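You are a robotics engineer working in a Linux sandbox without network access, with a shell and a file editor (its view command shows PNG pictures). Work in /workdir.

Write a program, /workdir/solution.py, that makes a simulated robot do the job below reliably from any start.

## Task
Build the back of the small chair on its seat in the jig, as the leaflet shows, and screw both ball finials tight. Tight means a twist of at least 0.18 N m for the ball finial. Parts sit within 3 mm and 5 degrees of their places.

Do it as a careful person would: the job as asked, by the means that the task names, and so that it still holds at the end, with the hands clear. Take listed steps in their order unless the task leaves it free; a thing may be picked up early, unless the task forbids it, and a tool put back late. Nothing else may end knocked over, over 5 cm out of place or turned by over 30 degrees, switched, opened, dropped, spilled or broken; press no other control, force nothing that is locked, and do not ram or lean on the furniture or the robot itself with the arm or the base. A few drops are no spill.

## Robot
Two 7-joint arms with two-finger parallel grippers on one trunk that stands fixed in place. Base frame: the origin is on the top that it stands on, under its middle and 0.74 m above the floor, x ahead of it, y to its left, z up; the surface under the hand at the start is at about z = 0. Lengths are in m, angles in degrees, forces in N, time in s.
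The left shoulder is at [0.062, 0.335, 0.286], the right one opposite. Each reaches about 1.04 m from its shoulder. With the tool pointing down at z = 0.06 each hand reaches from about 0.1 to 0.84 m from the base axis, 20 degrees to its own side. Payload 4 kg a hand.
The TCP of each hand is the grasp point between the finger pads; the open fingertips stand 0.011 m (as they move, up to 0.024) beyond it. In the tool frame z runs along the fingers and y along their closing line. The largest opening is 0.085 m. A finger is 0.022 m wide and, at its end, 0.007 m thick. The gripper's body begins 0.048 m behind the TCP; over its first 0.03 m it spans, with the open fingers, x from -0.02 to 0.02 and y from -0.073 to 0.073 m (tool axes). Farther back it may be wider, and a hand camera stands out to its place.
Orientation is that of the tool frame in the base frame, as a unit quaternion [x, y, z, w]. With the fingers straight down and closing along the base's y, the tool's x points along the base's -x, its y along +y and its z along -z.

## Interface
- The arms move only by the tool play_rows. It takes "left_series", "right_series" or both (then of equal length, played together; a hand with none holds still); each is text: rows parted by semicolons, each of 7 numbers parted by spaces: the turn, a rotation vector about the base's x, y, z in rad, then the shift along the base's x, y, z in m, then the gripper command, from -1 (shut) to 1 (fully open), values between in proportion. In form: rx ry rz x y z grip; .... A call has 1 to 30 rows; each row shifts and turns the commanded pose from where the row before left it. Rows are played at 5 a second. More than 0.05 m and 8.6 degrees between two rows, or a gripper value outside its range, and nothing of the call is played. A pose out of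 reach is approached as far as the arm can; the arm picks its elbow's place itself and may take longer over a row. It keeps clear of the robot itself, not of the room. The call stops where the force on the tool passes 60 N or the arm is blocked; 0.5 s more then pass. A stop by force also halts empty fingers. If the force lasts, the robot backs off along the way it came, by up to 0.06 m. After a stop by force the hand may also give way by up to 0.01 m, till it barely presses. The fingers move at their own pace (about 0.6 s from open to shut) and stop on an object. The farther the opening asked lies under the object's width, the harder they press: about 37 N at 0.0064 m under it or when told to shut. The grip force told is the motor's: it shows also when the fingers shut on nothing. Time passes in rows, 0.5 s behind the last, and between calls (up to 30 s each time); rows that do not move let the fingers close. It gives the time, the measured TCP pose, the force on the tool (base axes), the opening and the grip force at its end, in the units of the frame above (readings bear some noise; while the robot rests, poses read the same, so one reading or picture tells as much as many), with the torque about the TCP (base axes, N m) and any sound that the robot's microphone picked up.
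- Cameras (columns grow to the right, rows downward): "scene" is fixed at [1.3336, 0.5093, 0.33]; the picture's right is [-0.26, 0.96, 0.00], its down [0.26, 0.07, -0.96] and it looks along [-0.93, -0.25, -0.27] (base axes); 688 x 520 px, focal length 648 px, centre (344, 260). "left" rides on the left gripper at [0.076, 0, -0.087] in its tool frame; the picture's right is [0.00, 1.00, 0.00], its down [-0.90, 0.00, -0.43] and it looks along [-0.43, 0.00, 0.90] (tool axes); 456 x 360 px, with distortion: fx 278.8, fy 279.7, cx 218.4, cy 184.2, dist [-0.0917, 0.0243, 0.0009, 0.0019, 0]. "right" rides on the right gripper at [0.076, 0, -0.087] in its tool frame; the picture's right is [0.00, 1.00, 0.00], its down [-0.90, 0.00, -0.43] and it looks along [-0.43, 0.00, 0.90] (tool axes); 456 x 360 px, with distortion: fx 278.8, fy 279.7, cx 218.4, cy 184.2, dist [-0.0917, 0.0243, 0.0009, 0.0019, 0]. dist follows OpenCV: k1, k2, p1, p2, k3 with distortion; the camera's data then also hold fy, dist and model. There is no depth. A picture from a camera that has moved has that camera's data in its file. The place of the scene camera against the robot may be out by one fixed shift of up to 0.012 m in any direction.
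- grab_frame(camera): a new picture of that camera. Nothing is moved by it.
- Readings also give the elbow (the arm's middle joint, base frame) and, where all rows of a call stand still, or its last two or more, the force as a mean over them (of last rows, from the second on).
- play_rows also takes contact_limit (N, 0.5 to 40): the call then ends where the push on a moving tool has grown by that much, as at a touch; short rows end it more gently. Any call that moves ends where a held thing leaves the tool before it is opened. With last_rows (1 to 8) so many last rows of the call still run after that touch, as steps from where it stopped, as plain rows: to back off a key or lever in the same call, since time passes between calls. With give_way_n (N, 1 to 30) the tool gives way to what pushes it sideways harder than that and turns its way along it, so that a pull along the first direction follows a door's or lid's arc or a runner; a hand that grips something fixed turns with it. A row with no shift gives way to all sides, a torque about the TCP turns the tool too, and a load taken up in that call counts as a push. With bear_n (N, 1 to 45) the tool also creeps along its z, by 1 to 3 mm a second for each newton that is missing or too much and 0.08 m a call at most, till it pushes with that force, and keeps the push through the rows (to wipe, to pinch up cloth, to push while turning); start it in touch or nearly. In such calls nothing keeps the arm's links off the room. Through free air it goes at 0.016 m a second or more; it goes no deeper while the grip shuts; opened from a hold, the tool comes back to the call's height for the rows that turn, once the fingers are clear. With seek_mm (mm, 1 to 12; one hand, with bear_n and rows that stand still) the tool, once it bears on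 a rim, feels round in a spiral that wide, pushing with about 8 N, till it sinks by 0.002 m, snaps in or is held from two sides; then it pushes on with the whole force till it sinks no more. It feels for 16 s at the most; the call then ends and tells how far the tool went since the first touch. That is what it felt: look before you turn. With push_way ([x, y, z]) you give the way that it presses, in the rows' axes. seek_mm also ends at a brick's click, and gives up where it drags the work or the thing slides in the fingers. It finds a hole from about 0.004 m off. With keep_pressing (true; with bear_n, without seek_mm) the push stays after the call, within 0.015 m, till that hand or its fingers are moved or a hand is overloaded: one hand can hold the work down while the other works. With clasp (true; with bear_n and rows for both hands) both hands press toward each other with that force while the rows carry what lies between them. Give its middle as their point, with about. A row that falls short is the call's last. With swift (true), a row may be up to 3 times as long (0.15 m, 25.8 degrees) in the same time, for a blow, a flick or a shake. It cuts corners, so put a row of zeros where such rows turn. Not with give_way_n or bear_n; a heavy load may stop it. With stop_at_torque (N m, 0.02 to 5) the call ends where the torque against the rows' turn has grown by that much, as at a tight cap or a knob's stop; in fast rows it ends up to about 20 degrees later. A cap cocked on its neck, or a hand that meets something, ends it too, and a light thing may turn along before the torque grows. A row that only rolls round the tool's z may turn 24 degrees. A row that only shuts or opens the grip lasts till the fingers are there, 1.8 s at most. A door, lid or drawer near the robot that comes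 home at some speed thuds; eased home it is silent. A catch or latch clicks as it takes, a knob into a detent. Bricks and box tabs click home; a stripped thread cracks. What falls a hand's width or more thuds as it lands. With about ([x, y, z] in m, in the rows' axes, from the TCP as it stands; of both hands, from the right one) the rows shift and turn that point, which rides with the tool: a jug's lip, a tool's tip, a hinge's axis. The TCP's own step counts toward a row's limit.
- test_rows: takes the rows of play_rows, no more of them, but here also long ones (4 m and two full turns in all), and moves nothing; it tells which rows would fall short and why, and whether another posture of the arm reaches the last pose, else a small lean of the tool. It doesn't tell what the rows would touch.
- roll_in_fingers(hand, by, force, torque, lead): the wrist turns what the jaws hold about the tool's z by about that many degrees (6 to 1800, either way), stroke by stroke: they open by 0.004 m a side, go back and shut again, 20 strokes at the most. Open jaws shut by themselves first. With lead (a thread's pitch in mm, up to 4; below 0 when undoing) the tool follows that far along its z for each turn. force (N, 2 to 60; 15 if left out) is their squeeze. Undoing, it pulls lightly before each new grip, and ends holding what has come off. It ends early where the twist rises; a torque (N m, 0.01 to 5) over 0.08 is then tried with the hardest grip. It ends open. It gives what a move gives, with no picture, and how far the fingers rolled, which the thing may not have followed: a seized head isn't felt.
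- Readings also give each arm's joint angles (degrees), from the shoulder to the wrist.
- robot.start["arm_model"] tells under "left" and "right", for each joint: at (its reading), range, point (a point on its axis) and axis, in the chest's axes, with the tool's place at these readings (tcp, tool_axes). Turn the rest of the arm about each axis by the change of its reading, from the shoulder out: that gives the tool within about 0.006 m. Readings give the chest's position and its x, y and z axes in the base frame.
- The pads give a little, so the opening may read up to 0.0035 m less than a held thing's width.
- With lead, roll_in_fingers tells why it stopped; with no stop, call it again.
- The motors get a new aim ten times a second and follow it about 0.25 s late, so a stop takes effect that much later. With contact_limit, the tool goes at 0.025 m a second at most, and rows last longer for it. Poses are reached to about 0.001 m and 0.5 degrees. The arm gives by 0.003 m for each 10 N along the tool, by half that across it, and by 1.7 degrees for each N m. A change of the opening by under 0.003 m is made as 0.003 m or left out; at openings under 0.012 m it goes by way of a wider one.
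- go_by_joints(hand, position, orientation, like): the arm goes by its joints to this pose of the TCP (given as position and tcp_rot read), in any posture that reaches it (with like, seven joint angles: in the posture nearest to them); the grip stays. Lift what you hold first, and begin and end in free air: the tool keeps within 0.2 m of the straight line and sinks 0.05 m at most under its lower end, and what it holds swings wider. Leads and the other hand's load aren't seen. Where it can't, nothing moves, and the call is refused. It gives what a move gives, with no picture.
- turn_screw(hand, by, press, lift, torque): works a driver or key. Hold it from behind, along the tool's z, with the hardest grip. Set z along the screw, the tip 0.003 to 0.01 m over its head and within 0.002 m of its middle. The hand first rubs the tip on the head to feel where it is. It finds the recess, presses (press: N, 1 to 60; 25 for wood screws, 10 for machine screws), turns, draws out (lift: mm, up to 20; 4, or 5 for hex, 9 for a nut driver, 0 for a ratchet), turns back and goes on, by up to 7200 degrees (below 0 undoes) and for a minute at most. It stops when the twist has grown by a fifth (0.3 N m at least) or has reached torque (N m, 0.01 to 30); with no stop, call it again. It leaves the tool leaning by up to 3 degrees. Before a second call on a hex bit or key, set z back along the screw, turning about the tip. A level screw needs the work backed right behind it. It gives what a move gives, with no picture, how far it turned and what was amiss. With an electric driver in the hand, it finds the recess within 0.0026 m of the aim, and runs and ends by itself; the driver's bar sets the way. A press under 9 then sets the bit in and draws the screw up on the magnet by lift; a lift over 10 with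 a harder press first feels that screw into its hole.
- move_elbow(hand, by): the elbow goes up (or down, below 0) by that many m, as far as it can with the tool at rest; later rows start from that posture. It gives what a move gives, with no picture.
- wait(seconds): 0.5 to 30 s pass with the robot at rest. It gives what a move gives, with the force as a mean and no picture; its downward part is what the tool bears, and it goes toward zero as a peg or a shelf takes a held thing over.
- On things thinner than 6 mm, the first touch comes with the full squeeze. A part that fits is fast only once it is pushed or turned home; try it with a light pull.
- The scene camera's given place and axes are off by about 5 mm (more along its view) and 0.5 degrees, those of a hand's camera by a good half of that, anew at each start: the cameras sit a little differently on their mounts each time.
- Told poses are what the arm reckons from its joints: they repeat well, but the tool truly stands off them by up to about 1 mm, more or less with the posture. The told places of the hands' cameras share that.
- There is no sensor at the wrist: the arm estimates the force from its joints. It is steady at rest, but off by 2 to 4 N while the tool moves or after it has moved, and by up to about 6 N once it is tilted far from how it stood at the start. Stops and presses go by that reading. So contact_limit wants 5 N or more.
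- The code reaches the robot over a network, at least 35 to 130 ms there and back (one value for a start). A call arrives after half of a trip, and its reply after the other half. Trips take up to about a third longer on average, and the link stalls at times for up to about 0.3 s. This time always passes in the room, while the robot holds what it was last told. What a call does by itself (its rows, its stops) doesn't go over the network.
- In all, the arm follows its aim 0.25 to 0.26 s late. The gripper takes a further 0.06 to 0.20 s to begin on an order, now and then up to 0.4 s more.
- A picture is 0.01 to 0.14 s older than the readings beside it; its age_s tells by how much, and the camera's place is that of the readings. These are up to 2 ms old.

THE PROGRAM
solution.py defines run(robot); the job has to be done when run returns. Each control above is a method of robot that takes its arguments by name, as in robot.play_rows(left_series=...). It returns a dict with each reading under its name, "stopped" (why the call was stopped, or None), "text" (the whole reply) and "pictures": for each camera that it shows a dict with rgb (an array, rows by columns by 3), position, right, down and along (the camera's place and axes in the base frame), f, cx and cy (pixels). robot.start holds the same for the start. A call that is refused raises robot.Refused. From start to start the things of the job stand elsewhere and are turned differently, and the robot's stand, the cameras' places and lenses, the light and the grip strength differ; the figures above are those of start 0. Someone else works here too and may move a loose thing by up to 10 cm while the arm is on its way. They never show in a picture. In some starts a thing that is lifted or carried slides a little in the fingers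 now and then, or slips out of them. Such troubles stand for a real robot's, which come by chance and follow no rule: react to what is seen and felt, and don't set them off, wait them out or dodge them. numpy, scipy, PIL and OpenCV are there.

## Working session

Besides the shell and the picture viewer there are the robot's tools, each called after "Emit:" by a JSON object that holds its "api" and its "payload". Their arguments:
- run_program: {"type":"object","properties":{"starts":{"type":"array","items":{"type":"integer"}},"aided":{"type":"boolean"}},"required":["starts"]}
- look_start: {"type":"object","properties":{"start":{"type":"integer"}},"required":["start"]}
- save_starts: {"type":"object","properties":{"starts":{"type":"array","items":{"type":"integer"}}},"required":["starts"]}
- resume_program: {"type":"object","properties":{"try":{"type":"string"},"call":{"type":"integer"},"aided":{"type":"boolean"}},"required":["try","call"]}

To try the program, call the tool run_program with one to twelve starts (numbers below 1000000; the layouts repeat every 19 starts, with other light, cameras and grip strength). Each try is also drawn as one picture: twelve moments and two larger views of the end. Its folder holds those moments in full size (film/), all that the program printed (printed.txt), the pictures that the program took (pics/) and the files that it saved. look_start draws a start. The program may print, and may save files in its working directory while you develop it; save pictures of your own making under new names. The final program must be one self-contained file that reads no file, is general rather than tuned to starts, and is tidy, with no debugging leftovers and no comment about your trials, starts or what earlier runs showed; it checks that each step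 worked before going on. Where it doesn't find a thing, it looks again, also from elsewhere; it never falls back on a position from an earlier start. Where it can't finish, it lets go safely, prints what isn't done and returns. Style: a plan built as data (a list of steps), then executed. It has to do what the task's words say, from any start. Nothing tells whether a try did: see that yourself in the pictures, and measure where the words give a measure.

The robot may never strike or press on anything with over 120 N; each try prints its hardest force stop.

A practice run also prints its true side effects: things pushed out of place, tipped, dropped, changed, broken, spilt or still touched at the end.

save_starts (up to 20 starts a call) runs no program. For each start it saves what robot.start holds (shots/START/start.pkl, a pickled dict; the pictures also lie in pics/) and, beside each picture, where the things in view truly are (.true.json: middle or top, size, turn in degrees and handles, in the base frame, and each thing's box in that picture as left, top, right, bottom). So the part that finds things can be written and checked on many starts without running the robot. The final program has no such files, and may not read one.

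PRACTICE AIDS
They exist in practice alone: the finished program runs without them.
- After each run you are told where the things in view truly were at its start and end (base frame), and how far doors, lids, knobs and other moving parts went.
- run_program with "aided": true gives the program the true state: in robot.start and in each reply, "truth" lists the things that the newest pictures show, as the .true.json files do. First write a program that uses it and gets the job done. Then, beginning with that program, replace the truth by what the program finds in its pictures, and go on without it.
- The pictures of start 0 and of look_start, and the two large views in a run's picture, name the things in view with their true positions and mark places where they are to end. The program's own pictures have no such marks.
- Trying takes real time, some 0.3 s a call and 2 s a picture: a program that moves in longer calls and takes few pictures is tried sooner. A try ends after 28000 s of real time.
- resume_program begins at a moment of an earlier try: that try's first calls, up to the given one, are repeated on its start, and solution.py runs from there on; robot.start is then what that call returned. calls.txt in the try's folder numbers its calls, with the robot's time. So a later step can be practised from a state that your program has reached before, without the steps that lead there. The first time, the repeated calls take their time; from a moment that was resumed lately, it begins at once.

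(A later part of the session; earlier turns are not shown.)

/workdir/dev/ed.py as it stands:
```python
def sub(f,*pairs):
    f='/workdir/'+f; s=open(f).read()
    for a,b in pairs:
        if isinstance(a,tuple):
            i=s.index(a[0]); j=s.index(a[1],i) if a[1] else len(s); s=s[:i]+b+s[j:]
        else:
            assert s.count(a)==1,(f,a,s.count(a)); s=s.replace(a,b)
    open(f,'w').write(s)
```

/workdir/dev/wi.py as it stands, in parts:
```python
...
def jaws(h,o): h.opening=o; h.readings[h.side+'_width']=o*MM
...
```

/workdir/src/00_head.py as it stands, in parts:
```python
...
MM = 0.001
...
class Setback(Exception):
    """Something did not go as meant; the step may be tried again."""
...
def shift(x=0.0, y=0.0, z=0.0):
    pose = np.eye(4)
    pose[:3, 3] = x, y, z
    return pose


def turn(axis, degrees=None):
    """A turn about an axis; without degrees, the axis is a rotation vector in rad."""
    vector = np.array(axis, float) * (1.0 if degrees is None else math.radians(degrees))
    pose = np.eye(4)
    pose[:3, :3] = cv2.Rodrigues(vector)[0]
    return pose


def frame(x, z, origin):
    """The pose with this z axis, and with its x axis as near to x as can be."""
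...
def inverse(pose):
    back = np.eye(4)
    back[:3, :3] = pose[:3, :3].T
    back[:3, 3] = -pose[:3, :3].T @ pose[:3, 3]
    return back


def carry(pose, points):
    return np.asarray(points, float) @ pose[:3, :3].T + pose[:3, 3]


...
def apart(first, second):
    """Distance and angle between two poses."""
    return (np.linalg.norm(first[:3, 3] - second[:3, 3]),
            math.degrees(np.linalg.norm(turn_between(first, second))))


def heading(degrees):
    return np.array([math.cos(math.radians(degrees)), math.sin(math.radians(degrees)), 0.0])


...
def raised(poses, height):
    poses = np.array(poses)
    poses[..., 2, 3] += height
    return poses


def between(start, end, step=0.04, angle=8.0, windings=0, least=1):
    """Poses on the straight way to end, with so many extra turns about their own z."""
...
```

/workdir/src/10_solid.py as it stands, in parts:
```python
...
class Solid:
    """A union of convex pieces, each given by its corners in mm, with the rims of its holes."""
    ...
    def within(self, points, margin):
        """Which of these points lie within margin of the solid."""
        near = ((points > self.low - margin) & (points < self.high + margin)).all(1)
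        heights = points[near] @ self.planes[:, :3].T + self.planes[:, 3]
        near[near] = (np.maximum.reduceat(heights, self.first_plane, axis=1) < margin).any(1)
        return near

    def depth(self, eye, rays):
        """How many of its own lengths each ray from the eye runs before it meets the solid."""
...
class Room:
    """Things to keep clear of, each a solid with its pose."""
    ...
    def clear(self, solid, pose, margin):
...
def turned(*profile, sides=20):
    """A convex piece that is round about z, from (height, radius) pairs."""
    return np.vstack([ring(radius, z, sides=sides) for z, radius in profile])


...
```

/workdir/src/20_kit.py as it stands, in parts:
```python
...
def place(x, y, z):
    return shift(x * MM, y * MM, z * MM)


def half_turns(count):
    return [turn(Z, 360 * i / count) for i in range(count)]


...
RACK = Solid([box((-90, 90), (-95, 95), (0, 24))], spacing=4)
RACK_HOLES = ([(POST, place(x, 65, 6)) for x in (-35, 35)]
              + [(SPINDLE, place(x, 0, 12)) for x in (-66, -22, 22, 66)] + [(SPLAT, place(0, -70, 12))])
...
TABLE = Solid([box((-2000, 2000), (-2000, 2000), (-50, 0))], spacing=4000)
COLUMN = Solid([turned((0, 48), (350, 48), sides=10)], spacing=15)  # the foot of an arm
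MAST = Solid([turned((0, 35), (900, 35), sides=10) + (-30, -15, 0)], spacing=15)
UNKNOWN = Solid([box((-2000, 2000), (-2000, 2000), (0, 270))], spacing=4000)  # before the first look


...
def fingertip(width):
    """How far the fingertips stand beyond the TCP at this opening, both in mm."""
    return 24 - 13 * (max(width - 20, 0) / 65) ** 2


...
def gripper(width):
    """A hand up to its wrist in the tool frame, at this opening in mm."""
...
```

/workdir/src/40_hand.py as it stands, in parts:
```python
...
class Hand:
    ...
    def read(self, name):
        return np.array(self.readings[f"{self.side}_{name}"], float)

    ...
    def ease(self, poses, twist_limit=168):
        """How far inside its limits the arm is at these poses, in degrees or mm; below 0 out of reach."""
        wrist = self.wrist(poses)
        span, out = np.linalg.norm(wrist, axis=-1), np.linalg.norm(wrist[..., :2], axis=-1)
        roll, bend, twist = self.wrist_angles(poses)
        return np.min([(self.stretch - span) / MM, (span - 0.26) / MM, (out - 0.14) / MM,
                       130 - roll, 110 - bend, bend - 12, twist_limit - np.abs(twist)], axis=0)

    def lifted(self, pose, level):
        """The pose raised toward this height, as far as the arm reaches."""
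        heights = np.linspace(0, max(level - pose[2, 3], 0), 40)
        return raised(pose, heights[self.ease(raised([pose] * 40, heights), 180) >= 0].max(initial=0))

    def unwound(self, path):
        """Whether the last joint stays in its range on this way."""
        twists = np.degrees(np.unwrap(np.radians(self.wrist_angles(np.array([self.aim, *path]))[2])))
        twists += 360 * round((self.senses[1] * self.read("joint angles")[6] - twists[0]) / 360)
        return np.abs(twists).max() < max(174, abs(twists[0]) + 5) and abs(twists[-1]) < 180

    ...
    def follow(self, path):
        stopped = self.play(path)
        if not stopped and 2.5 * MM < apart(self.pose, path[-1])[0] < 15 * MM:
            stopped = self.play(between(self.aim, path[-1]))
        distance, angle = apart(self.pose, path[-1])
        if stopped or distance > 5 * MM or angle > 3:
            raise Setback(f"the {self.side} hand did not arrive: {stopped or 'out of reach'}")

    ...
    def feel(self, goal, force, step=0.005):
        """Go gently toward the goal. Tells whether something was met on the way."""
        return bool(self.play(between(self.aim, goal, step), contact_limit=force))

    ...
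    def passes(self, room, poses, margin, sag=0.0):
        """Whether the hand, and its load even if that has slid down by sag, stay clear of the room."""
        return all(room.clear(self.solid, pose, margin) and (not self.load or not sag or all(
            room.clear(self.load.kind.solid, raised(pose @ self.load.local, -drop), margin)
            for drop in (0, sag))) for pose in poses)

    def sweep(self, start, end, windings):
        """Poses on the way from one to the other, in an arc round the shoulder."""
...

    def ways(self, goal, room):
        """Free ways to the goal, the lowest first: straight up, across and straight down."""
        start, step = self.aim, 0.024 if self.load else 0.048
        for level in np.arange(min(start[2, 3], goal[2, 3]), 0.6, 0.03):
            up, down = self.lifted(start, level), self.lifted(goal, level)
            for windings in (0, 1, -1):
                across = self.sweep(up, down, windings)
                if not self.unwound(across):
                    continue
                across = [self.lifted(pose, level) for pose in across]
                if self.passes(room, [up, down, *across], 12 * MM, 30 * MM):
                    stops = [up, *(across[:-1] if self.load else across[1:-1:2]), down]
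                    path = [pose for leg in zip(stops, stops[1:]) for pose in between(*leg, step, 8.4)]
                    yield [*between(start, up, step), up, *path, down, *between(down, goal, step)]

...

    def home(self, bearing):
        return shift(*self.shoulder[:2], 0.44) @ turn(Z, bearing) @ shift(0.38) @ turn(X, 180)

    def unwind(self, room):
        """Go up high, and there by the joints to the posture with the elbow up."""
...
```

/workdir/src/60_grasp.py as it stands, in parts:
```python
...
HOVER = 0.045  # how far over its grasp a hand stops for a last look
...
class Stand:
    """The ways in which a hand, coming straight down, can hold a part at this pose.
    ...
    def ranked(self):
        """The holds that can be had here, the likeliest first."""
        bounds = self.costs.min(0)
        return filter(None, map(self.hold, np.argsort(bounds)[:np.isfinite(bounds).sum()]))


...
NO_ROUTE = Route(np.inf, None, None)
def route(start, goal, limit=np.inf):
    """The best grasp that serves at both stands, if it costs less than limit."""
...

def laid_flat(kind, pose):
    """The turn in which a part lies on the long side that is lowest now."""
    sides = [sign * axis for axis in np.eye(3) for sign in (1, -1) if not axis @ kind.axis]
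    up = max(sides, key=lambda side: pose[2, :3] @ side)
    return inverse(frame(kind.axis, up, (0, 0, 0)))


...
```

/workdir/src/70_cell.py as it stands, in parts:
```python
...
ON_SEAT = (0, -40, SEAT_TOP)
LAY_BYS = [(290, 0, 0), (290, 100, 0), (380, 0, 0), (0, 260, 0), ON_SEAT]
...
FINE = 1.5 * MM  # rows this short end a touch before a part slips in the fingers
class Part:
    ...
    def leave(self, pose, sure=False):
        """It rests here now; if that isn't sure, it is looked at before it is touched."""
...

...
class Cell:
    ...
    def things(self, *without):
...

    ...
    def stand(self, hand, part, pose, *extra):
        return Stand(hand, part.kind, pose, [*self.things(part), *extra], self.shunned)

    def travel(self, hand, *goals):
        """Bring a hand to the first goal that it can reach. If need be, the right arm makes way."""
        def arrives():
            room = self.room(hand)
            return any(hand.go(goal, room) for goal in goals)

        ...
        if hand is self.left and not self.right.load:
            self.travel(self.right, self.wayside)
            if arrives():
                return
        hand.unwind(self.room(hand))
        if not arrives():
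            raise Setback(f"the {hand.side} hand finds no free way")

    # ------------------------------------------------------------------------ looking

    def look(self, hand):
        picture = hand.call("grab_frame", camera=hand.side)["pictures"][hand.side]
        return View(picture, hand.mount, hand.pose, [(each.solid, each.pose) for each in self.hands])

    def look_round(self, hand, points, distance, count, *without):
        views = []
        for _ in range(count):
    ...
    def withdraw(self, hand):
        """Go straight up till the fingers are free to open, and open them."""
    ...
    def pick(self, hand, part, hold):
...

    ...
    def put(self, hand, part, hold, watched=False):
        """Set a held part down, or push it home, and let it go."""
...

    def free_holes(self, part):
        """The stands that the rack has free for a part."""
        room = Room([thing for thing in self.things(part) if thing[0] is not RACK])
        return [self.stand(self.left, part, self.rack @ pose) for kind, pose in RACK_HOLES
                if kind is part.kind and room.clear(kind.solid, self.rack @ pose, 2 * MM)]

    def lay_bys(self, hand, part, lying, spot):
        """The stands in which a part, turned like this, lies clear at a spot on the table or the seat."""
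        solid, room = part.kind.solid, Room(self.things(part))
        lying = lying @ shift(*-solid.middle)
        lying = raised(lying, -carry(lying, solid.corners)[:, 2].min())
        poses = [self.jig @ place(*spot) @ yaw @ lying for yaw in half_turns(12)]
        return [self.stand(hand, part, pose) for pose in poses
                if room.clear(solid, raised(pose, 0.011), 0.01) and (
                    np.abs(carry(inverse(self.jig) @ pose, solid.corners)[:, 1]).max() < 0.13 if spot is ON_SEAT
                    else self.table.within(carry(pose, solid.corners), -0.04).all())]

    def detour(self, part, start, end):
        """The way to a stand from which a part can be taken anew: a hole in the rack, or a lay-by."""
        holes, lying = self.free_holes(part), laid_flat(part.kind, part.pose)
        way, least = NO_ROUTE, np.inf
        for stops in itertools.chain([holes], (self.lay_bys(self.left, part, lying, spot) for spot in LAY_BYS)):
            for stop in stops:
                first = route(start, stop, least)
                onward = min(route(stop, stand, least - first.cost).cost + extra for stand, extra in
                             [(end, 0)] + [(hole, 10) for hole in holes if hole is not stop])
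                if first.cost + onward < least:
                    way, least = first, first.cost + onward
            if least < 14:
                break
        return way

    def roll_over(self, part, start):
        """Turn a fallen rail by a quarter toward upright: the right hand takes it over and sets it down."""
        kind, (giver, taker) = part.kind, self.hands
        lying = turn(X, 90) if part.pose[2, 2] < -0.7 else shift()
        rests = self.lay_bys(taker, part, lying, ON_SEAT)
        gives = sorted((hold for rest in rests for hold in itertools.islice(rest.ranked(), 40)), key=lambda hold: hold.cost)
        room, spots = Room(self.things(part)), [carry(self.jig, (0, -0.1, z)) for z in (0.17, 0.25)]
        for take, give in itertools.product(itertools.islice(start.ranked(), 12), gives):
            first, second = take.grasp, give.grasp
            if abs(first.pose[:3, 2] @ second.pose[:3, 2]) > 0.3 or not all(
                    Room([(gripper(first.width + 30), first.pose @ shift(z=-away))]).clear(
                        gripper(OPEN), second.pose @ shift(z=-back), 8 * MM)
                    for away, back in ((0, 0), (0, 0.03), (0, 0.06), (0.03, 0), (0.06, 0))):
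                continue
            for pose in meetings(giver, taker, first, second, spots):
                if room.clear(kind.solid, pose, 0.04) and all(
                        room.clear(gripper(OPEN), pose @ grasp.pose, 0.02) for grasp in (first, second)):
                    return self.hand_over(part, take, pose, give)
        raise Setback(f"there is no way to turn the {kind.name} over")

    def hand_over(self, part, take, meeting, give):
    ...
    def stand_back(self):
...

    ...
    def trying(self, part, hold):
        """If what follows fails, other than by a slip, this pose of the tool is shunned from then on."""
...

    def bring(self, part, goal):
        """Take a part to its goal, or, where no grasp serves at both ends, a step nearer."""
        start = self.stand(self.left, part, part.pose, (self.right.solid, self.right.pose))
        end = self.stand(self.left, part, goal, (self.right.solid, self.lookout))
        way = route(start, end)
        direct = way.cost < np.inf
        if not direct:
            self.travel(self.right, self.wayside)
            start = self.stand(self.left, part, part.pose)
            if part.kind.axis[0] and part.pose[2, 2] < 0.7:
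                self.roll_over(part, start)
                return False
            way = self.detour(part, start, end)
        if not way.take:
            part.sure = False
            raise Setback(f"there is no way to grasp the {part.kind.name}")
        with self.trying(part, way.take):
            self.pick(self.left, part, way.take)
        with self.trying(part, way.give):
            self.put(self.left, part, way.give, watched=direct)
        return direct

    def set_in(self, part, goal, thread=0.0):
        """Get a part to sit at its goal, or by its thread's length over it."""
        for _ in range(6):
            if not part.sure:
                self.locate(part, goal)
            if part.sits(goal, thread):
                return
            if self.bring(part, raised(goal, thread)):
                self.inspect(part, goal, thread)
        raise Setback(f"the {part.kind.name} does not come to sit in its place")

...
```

```bash
cd /workdir && python3 - <<'E'
exec(open('dev/ed.py').read())
sub('src/40_hand.py',
(("    def ways(self, goal, room):","    def home("),
'''    def ways(self, goal, room, leave, come):
        """Free ways to the goal, the lowest first: up, across and down, with these shifts at the corners."""
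        start, step = self.aim, 0.024 if self.load else 0.048
        for level in np.arange(min(start[2, 3], goal[2, 3]), 0.6, 0.03):
            up, down = self.lifted(start, level), self.lifted(goal, level)
            first, last = between(up, leave @ up, 0.02), between(down, come @ down, 0.02)[::-1]
            if not self.passes(room, [down, up, *last, *first], 12 * MM, 30 * MM):
                continue
            for windings in (0, 1, -1):
                across = self.sweep(first[-1], last[0], windings)
                if not self.unwound(across):
                    continue
                across = [self.lifted(pose, level) for pose in across]
                if self.passes(room, across, 12 * MM, 30 * MM):
                    stops = [up, first[-1], *(across[:-1] if self.load else across[1:-1:2]), last[0], down]
                    path = [pose for leg in zip(stops, stops[1:]) if max(apart(*leg)) > 1e-4
                            for pose in between(*leg, step, 8.4)]
                    yield [*between(start, up, step), up, *path, down, *between(down, goal, step)]

    def go(self, goal, room, doglegs=False):
        """Take the first free way that the arm can follow. Tells whether there was one."""
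        distance, angle = apart(self.pose, goal)
        if distance < 2 * MM and angle < 1:
            return True
        ways = itertools.islice(self.ways(goal, room, shift(), shift()), 3)
        if doglegs:
            legs = [shift(*0.12 * heading(bearing)) for bearing in range(0, 360, 30)]
            ways = (way for ends in [(shift(), leg) for leg in legs] + [(leg, shift()) for leg in legs]
                    for way in itertools.islice(self.ways(goal, room, *ends), 1))
        way = next(filter(self.reaches, ways), None)
        if way:
            self.follow(way)
        return bool(way)

'''))
sub('src/20_kit.py',
('''COLUMN = Solid([turned((0, 48), (350, 48), sides=10)], spacing=15)  # the foot of an arm
MAST = Solid([turned((0, 35), (900, 35), sides=10) + (-30, -15, 0)], spacing=15)
''','''COLUMN = Solid([turned((0, 48), (350, 48), sides=10)], spacing=15)  # the foot of an arm
MAST, ROUND_MAST = (Solid([turned((0, radius), (900, radius), sides=10) + (-30, -15, 0)], spacing=15)
                    for radius in (35, 50))
'''))
sub('src/70_cell.py',
("return Stand(hand, part.kind, pose, [*self.things(part), *extra], self.shunned)","return Stand(hand, part.kind, pose, [*self.things(part), (ROUND_MAST, shift()), *extra], self.shunned)"),
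(("        def arrives():","    # ------------------------------------------------------------------------ looking"),
'''        def arrives(doglegs):
            room = self.room(hand)
            return any(hand.go(goal, room, doglegs) for goal in goals)

        if abs(hand.read("joint angles")[2]) > 45 and not hand.load:
            hand.unwind(self.room(hand))
        if arrives(False):
            return
        if hand is self.left and not self.right.load and apart(self.right.pose, self.wayside)[0] > 0.01:
            self.travel(self.right, self.wayside)
            if arrives(False):
                return
        if arrives(True):
            return
        hand.unwind(self.room(hand))
        if not (arrives(False) or arrives(True)):
            raise Setback(f"the {hand.side} hand finds no free way")

'''),
(("    def free_holes(","    def roll_over("),
'''    def free_holes(self, part):
        """The poses that the rack has free for a part."""
        room = Room([thing for thing in self.things(part) if thing[0] is not RACK])
        return [self.rack @ pose for kind, pose in RACK_HOLES
                if kind is part.kind and room.clear(kind.solid, self.rack @ pose, 2 * MM)]

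    def lay_bys(self, part, lying, spot):
        """The poses in which a part, turned like this, lies clear at a spot on the table or the seat."""
        solid, room = part.kind.solid, Room(self.things(part))
        lying = lying @ shift(*-solid.middle)
        lying = raised(lying, -carry(lying, solid.corners)[:, 2].min())
        poses = [self.jig @ place(*spot) @ yaw @ lying for yaw in half_turns(12)]
        return [pose for pose in poses if room.clear(solid, raised(pose, 0.011), 0.01) and (
            np.abs(carry(inverse(self.jig) @ pose, solid.corners)[:, 1]).max() < 0.13 if spot is ON_SEAT
            else self.table.within(carry(pose, solid.corners), -0.04).all())]

    def detour(self, hand, part, end):
        """This hand's way to a stand from which the left can take a part on: a hole in the rack, or a lay-by."""
        start, lying = self.stand(hand, part, part.pose), laid_flat(part.kind, part.pose)
        holes = [self.stand(self.left, part, pose) for pose in self.free_holes(part)]
        way, least = NO_ROUTE, np.inf
        for poses in itertools.chain([self.free_holes(part)], (self.lay_bys(part, lying, spot) for spot in LAY_BYS)):
            for pose in poses:
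                first = route(start, self.stand(hand, part, pose), least)
                if first.take:
                    stop = self.stand(self.left, part, pose)
                    onward = min(route(stop, stand, least - first.cost).cost + extra for stand, extra in
                                 [(end, 0)] + [(hole, 10) for hole in holes if not stop.lead])
                    if first.cost + onward < least:
                        way, least = first, first.cost + onward
            if least < 14:
                break
        return way

    def nudge(self, part):
        """Drag a part that no grasp fits toward the open, under the tips of the shut fingers."""
        hand, solid, room = self.left, part.kind.solid, Room(self.things(part))
        tips = place(0, 0, -fingertip(0))
        above = raised(part.pose @ shift(*solid.middle), 0.2)[:3, 3]
        top = above - Z * solid.depth(carry(inverse(part.pose), above), -part.pose[2:3, :3])
        options = []
        for way in map(heading, range(0, 360, 30)):
            stages = [raised(shift(*way * run * MM) @ part.pose, 3 * MM) for run in (8, 16, 24)]
            if not (all(room.clear(solid, pose, 0) for pose in stages)
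                    and self.table.within(carry(stages[-1], solid.middle)[None], -0.03).all()):
                continue
            hold = next(self.stand(hand, part, raised(stages[-1], -3 * MM)).ranked(), None)
            for lean, yaw in itertools.product((25, 0, 45, -25), half_turns(4)):
                tool = frame(way, -Z, top) @ turn(Y, -lean) @ yaw @ tips
                tool[:3, 3] += top - 3 * MM * way - lowest(gripper(0), tool)
                poses = [raised(tool, height * MM) for height in (-2, 20, 45, 100)] + [shift(*way * 0.03) @ tool]
                if hand.ease(np.array(poses)).min() > 0 and all(room.clear(gripper(0), pose, MM) for pose in poses):
                    options.append(((hold.cost if hold else 30) + abs(lean - 25) / 20, tool, way))
        if not options:
            raise Setback(f"there is no way to grasp the {part.kind.name}")
        _, tool, way = min(options, key=lambda option: option[0])
        hand.jaws(0)
        self.travel(hand, raised(tool, HOVER))
        hand.feel(raised(tool, -4 * MM), 6, FINE)
        hand.feel(raised(shift(*way * 0.03) @ hand.aim, -1.5 * MM), 15, 2 * MM)
        part.leave(shift(*way * 0.02) @ part.pose)
        self.withdraw(hand)

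'''),
("rests = self.lay_bys(taker, part, lying, ON_SEAT)","rests = [self.stand(taker, part, pose) for pose in self.lay_bys(part, lying, ON_SEAT)]"),
(("        way = route(start, end)\n","    def set_in("),
'''        way = route(start, end)
        if way.take:
            self.shift_part(self.left, part, way, watched=True)
            return True
        self.travel(self.right, self.wayside)
        if part.kind.axis[0] and part.pose[2, 2] < 0.7 and self.roll_over(part):
            return False
        for hand in self.hands:
            way = self.detour(hand, part, end)
            if way.take:
                if hand is self.right:
                    self.stand_back()
                self.shift_part(hand, part, way)
                return False
        part.sure = False
        self.nudge(part)
        return False

'''),
("    def bring(self","""    def shift_part(self, hand, part, way, watched=False):
        with self.trying(part, way.take):
            self.pick(hand, part, way.take)
        with self.trying(part, way.give):
            self.put(hand, part, way.give, watched)

    def bring(self"""),
("    def roll_over(self, part, start):","    def roll_over(self, part):"),
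('''        kind, (giver, taker) = part.kind, self.hands
''','''        kind, (giver, taker) = part.kind, self.hands
        start = self.stand(giver, part, part.pose)
'''),
('''                    return self.hand_over(part, take, pose, give)
        raise Setback(f"there is no way to turn the {kind.name} over")''','''                    self.hand_over(part, take, pose, give)
                    return True
        return False'''))
sub('src/60_grasp.py',("def laid_flat(",'''def lowest(solid, pose):
    """The middle of the lowest face, edge or corner of a solid."""
    corners = carry(pose, solid.corners)
    return corners[corners[:, 2] < corners[:, 2].min() + 0.5 * MM].mean(0)


def laid_flat('''))
E
timeout 570 python3 dev/wi.py "[1,2,4,7,8,10,11]" "(0,84)"
```

```text
33 10 finial FAIL [-29. 114.  50.] az-123 up83 {'ay to grasp the finial': 4} 35s
39 8 splat FAIL [ 27. 100.  41.] az-41 up90 {'way to grasp the splat': 4} 5s
49 1 post FAIL [-344.  276.   11.] az135 up92 {'hand finds no free way': 4} 55s
[(('finial', 'FAIL'), 1), (('finial', 'ok'), 23), (('post', 'FAIL'), 1), (('post', 'ok'), 23), (('spindle', 'ok'), 24), (('splat', 'FAIL'), 1), (('splat', 'ok'), 11)]
```

```bash
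cd /workdir; wc -l src/*.py; cat src/00_head.py src/10_solid.py src/20_kit.py
```

```text
  109 src/00_head.py
  102 src/10_solid.py
  128 src/20_kit.py
  174 src/30_sight.py
  236 src/40_hand.py
  110 src/50_find.py
  124 src/60_grasp.py
  562 src/70_cell.py
   45 src/80_plan.py
 1590 total
"""Build the back of the small chair on its seat and screw both ball finials tight.

The left hand does the work. The right hand watches what it holds from the side, and helps to
turn over a rail that has fallen. Only the shapes of the kit are known beforehand: every place is
found by fitting their outlines to the pictures. Lengths are in m, angles in degrees, poses are
4 x 4 matrices in the base frame.
"""
import itertools
import math
from collections import namedtuple
from contextlib import contextmanager
from functools import lru_cache

import cv2
import numpy as np
from scipy import ndimage
from scipy.spatial import ConvexHull
from scipy.spatial.transform import Rotation

MM = 0.001
X, Y, Z = np.eye(3)


class Setback(Exception):
    """Something did not go as meant; the step may be tried again."""


# ---------------------------------------------------------------------------------- poses

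def shift(x=0.0, y=0.0, z=0.0):
    pose = np.eye(4)
    pose[:3, 3] = x, y, z
    return pose


def turn(axis, degrees=None):
    """A turn about an axis; without degrees, the axis is a rotation vector in rad."""
    vector = np.array(axis, float) * (1.0 if degrees is None else math.radians(degrees))
    pose = np.eye(4)
    pose[:3, :3] = cv2.Rodrigues(vector)[0]
    return pose


def frame(x, z, origin):
    """The pose with this z axis, and with its x axis as near to x as can be."""
    z = unit(z)
    y = unit(np.cross(z, x))
    pose = shift(*origin)
    pose[:3, :3] = np.column_stack([np.cross(y, z), y, z])
    return pose


def unit(vectors):
    vectors = np.asarray(vectors, float)
    return vectors / (np.linalg.norm(vectors, axis=-1, keepdims=True) + 1e-12)


def inverse(pose):
    back = np.eye(4)
    back[:3, :3] = pose[:3, :3].T
    back[:3, 3] = -pose[:3, :3].T @ pose[:3, 3]
    return back


def carry(pose, points):
    return np.asarray(points, float) @ pose[:3, :3].T + pose[:3, 3]


def turn_between(start, end):
    """The rotation vector (base axes, rad) that leads from one pose to another."""
    return Rotation.from_matrix(end[:3, :3] @ start[:3, :3].T).as_rotvec()


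def apart(first, second):
    """Distance and angle between two poses."""
    return (np.linalg.norm(first[:3, 3] - second[:3, 3]),
            math.degrees(np.linalg.norm(turn_between(first, second))))


def heading(degrees):
    return np.array([math.cos(math.radians(degrees)), math.sin(math.radians(degrees)), 0.0])


def azimuth(vector):
    return math.degrees(math.atan2(vector[1], vector[0]))


def raised(poses, height):
    poses = np.array(poses)
    poses[..., 2, 3] += height
    return poses


def between(start, end, step=0.04, angle=8.0, windings=0, least=1):
    """Poses on the straight way to end, with so many extra turns about their own z."""
    swing = unit(np.cross(start[:3, 2], end[:3, 2])) * math.acos(np.clip(start[:3, 2] @ end[:3, 2], -1, 1))
    left = inverse(turn(swing) @ start) @ end
    roll = math.atan2(left[1, 0], left[0, 0]) + windings * math.tau
    way = end[:3, 3] - start[:3, 3]
    count = max(least, math.ceil(np.linalg.norm(way) / step),
                math.ceil(math.degrees(math.hypot(roll, np.linalg.norm(swing))) / angle))
    poses = []
    for share in np.arange(1, count + 1) / count:
        pose = turn(swing * share) @ start @ turn(roll * share * Z)
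        pose[:3, 3] = start[:3, 3] + share * way
        poses.append(pose)
    return poses


# --------------------------------------------------------------------------------- shapes

class Solid:
    """A union of convex pieces, each given by its corners in mm, with the rims of its holes."""

    def __init__(self, pieces, holes=(), spacing=5.0):
        self.pieces = [np.asarray(piece, float) * MM for piece in pieces]
        self.spacing = spacing * MM
        planes, edges = [], []
        for corners in self.pieces:
            hull = ConvexHull(corners)
            planes.append(np.unique(hull.equations.round(6), axis=0))
            for face, (triangle, beside) in enumerate(zip(hull.simplices, hull.neighbors)):
                for corner, other in enumerate(beside):
                    normals = hull.equations[[face, other], :3]
                    if other > face and normals[0] @ normals[1] < 0.9999:
                        edges.append((*corners[np.delete(triangle, corner)], *normals))
        self.planes = np.vstack(planes)
        self.first_plane = np.cumsum([0] + [len(group) for group in planes[:-1]])
        self.corners = np.vstack(self.pieces)
        self.low, self.high = self.corners.min(0), self.corners.max(0)
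        self.middle = (self.low + self.high) / 2
        self.edges = self._sample(edges)
        self.rims = self._sample([(rim[i - 1] * MM, rim[i] * MM, facing, facing)
                                  for rim, facing in holes for i in range(len(rim))])
        points = np.vstack([self.corners, self.edges[:, 0]])
        cells = np.round(points / (0.7 * self.spacing))
        self.skin = points[np.unique(cells, axis=0, return_index=True)[1]]

    def _sample(self, edges):
        """Rows of (point, direction, the normals of the two faces) along the edges."""
        rows = []
        for start, end, *normals in edges:
            count = max(1, round(np.linalg.norm(end - start) / self.spacing))
            rows += [(start + (end - start) * (i + 0.5) / count, unit(end - start), *normals)
                     for i in range(count)]
        return np.array(rows, float).reshape(-1, 4, 3)

    def within(self, points, margin):
        """Which of these points lie within margin of the solid."""
        near = ((points > self.low - margin) & (points < self.high + margin)).all(1)
        heights = points[near] @ self.planes[:, :3].T + self.planes[:, 3]
        near[near] = (np.maximum.reduceat(heights, self.first_plane, axis=1) < margin).any(1)
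        return near

    def depth(self, eye, rays):
        """How many of its own lengths each ray from the eye runs before it meets the solid."""
        depths = np.full(len(rays), np.inf)
        with np.errstate(divide="ignore", invalid="ignore"):
            slabs = np.sort([(self.low - eye) / rays, (self.high - eye) / rays], axis=0)
            near = slabs[0].max(1) <= slabs[1].min(1)
            slope = rays[near] @ self.planes[:, :3].T
            reach = -(self.planes[:, :3] @ eye + self.planes[:, 3]) / slope
        enter = np.maximum.reduceat(np.where(slope < 0, reach, -np.inf), self.first_plane, axis=1)
        leave = np.minimum.reduceat(np.where(slope >= 0, reach, np.inf), self.first_plane, axis=1)
        depths[near] = np.where((enter < leave) & (enter > 0), enter, np.inf).min(1)
        return depths


class Room:
    """Things to keep clear of, each a solid with its pose."""

    def __init__(self, things):
        self.things = [(solid, inverse(pose), carry(pose, solid.skin)) for solid, pose in things]
        self.lows = np.array([carry(pose, solid.corners).min(0) for solid, pose in things])
        self.highs = np.array([carry(pose, solid.corners).max(0) for solid, pose in things])

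    def clear(self, solid, pose, margin):
        corners = carry(pose, solid.corners)
        close = (self.lows < corners.max(0) + margin) & (self.highs > corners.min(0) - margin)
        back = inverse(pose)
        return not any(other.within(carry(into_other @ pose, solid.skin), margin).any()
                       or solid.within(carry(back, skin), margin).any()
                       for other, into_other, skin in itertools.compress(self.things, close.all(1)))


def box(xs, ys, zs):
    return list(itertools.product(xs, ys, zs))


def ring(radius, z, x=0.0, sides=20):
    angles = (np.arange(sides) + 0.5) * math.tau / sides
    radius *= 2 / (1 + math.cos(math.pi / sides))
    return np.column_stack([x + radius * np.cos(angles), radius * np.sin(angles), np.full(sides, z)])


def turned(*profile, sides=20):
    """A convex piece that is round about z, from (height, radius) pairs."""
    return np.vstack([ring(radius, z, sides=sides) for z, radius in profile])


def board(thickness, *profile):
    """A convex piece of a flat board in the x-z plane, from (height, half width) pairs."""
    return [corner for z, half in profile
            for corner in box((-half, half), (-thickness / 2, thickness / 2), (z,))]


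def slot(x, y, length, width, z):
    return np.array([(x + i * length / 2, y + j * width / 2, z)
                     for i, j in ((-1, -1), (1, -1), (1, 1), (-1, 1))])


def hole(diameter, x, z, y=0.0):
    return ring(diameter / 2, z, x, sides=12) + (0, y, 0)


def place(x, y, z):
    return shift(x * MM, y * MM, z * MM)


def half_turns(count):
    return [turn(Z, 360 * i / count) for i in range(count)]


# A grip: a point on the part's middle line (mm), the closing line, the width there (mm), a cost.
Grip = namedtuple("Grip", "point across width cost")


class Kind:
    """A kind of part. Its z points up in the chair, from its foot; symmetry counts its like turns."""

    def __init__(self, name, solid, symmetry, grips):
        self.name, self.solid, self.grips = name, solid, [Grip(*grip) for grip in grips]
        self.alike = half_turns(symmetry)
        self.round = symmetry > 4
        self.size = solid.high - solid.low
        self.axis = np.eye(3)[np.argmax(self.size)]
        self.ends = solid.middle + np.outer((-0.5, 0.5), self.size * self.axis)
        faces = ConvexHull(solid.corners - solid.middle).equations
        plumb = -faces[:, :3] * faces[:, 3:]
        self.beds = faces[(plumb @ faces[:, :3].T + faces[:, 3]).max(1) < 1e-5, :3]  # the sides it can lie on


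POST = Kind("post", Solid([
    box((-7, 7), (-7, 7), (0, 18)),
    box((-12, 12), (-12, 12), (18, 52)),
    turned((52, 9), (193, 8)), turned((193, 6), (220, 6), (222, 4.5)),
    turned((222, 2.5), (233, 2.5), sides=8)], spacing=3), 4,
    [((0, 0, 38), X, 24, 0)] + [((0, 0, z), across, 16.5, 3 + (z < 182)) for z in (182, 150, 110, 75)
                                for across in (X, unit(X + Y))])

SPINDLE = Kind("spindle", Solid([
    turned((0, 3.5), (2, 5), (12, 5)), turned((12, 7.5), (18, 7.5), (23, 6)),
    turned((23, 6), (29, 7), (47, 8.5), (100, 6)), turned((100, 6), (132, 6)),
    turned((132, 4.5), (139, 4.5), (143, 2.5))], spacing=2.5), 24,
    [((0, 0, 116), X, 12, 0), ((0, 0, 85), X, 14, 1.5), ((0, 0, 47), X, 17, 2), ((0, 0, 15), X, 15, 3)])

SPLAT = Kind("splat", Solid([
    board(8, (0, 18.5), (2, 20), (12, 20)), board(8, (12, 24), (16, 24), (25, 15.5)),
    board(8, (25, 15.5), (35, 14)), board(8, (35, 14), (60, 24.5), (78, 28), (97, 24), (110, 13)),
    board(8, (110, 13), (119, 13)), board(8, (119, 13), (127.5, 20), (131, 20)),
    board(8, (131, 15), (139, 15), (143, 12))], spacing=3), 2,
    [((0, 0, 111), Y, 8, 0), ((0, 0, 78), Y, 8, 1), ((0, 0, 78), X, 56, 1),
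     ((0, 0, 129), X, 40, 2), ((0, 0, 14), X, 48, 3)])

RAIL = Kind("lower rail", Solid(
    [box((-145, 145), (-15, 15), (0, 20))],
    [(hole(18.8, x, z), facing) for x in (-125, 125) for z, facing in ((20, Z), (0, -Z))]
    + [(hole(10.6, x, 20), Z) for x in (-88, -52, 52, 88)] + [(slot(0, 0, 40.8, 8.8, 20), Z)],
    spacing=4), 2,
    [((x, 0, 10), across, width, abs(x) / 30) for x in (0, -35, 35, -70, 70)
     for across, width in ((Y, 30), (Z, 20))])

CREST = Kind("crest rail", Solid(
    [box((-148, 148), (-11, 11), (0, 30)),
     [(x, y, 46 - 16 * (x / 98) ** 2) for x in range(-98, 99, 14) for y in (-11, 11)]],
    [(hole(12.8, x, z), facing) for x in (-125, 125) for z, facing in ((30, Z), (0, -Z))],
    spacing=4), 2,
    [((x, 0, 24), Y, 22, abs(x) / 30) for x in (0, -35, 35, -70, 70)] + [((0, 0, 23), Z, 46, 0)])

FINIAL = Kind("finial", Solid([
    turned((0, 10), (5, 10), (8, 7.3)), turned((8, 7.3), (14, 7.3)),
    turned(*[(24 - 13.6 * math.cos(a), 13.6 * math.sin(a)) for a in np.linspace(0.55, 2.95, 9)])],
    spacing=2), 24,
    [((0, 0, 24), X, 27, 0), ((0, 0, 19), Z, 37.5, 6)])

# The jig with the seat in it. Its x runs along the chair's back, its y from the front to the back.
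SEAT_TOP = 37
SEAT = [(side * x, y, z) for side in (-1, 1) for z in (12, SEAT_TOP) for x, y in
        [(146, 120), (150, 116)]
        + [(90 + 60 * math.cos(a), -60 - 60 * math.sin(a)) for a in np.linspace(0, math.pi / 2, 7)]]
MORTISES = [(slot(x, 95, 14.6, 14.6, SEAT_TOP), Z) for x in (-125, 125)]
JIG = Solid([box((-175, 175), (-145, 145), (0, 12)), SEAT]
            + [box((side * 150.5, side * 170.5), (-60, 100), (12, 24)) for side in (-1, 1)]
            + [box((-80, 80), (side * 120.5, side * 140.5), (12, 24)) for side in (-1, 1)],
            MORTISES, spacing=6)

RACK = Solid([box((-90, 90), (-95, 95), (0, 24))], spacing=4)
RACK_HOLES = ([(POST, place(x, 65, 6)) for x in (-35, 35)]
              + [(SPINDLE, place(x, 0, 12)) for x in (-66, -22, 22, 66)] + [(SPLAT, place(0, -70, 12))])

LEAFLET = Solid([box((-210, 210), (-96, -93), (0,)) + box((-210, 210), (44, 47), (265,)),
                 box((-210, 210), (-93, 96), (0, 2)),
                 box((-150, 150), (-90, 90), (2,)) + box((-150, 150), (10,), (200,))], spacing=8)
TABLE = Solid([box((-2000, 2000), (-2000, 2000), (-50, 0))], spacing=4000)
COLUMN = Solid([turned((0, 48), (350, 48), sides=10)], spacing=15)  # the foot of an arm
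MAST, ROUND_MAST = (Solid([turned((0, radius), (900, radius), sides=10) + (-30, -15, 0)], spacing=15)
                    for radius in (35, 50))
UNKNOWN = Solid([box((-2000, 2000), (-2000, 2000), (0, 270))], spacing=4000)  # before the first look


# Points on the edges of the open pads in the tool frame, and the ways from their dark to their bright sides.
PAD_EDGES = np.hstack([np.array([np.linspace(start, end, 14)[1:-1] * MM, [way] * 12]) * (1, side, 1)
                       for side in (-1, 1) for start, end, way in (
                           ((10.7, 43.9, 11), (10.7, 43.9, -25.9), Y), ((10.7, 43.9, -25.9), (10.7, 48.9, -25.9), Z),
                           ((10.7, 42.6, 11), (-10.7, 42.6, 11), Z), ((-10.7, 42.6, 11), (-10.7, 42.6, -18), -X))])


def fingertip(width):
    """How far the fingertips stand beyond the TCP at this opening, both in mm."""
    return 24 - 13 * (max(width - 20, 0) / 65) ** 2


@lru_cache(maxsize=None)
def gripper(width):
    """A hand up to its wrist in the tool frame, at this opening in mm."""
    half, tip = width / 2, fingertip(width)
    finger = [box((-11, 11), (half, half + 7), (tip - 37, tip)),
              box((-13.5, 13.5), (half + 4, half + 12), (tip - 37, tip - 6))
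              + box((-13.5, 13.5), (half + 22,), (tip - 32,)),
              box((-20, 20), (half + 4, half + 30), (tip - 39,))
              + box((-20, 20), (8,), (-55,)) + box((-20, 20), (8, 62 + width / 8), (-70, -92))]
    pieces = [np.multiply(piece, (1, side, 1)) for piece in finger for side in (-1, 1)]
    return Solid(pieces + [box((-20, 20), (-30, 30), (-48,)) + box((-36, 36), (-38, 38), (-95,)),
                           box((-54, 0), (-19, 19), (-120, -80)),
                           box((30, 98), (-23, 23), (-118, -78)),
                           box((0, 84), (-46, 46), (-170, -133)),
                           turned((-355, 48), (-135, 48), (-100, 40), sides=10)], spacing=7)
```

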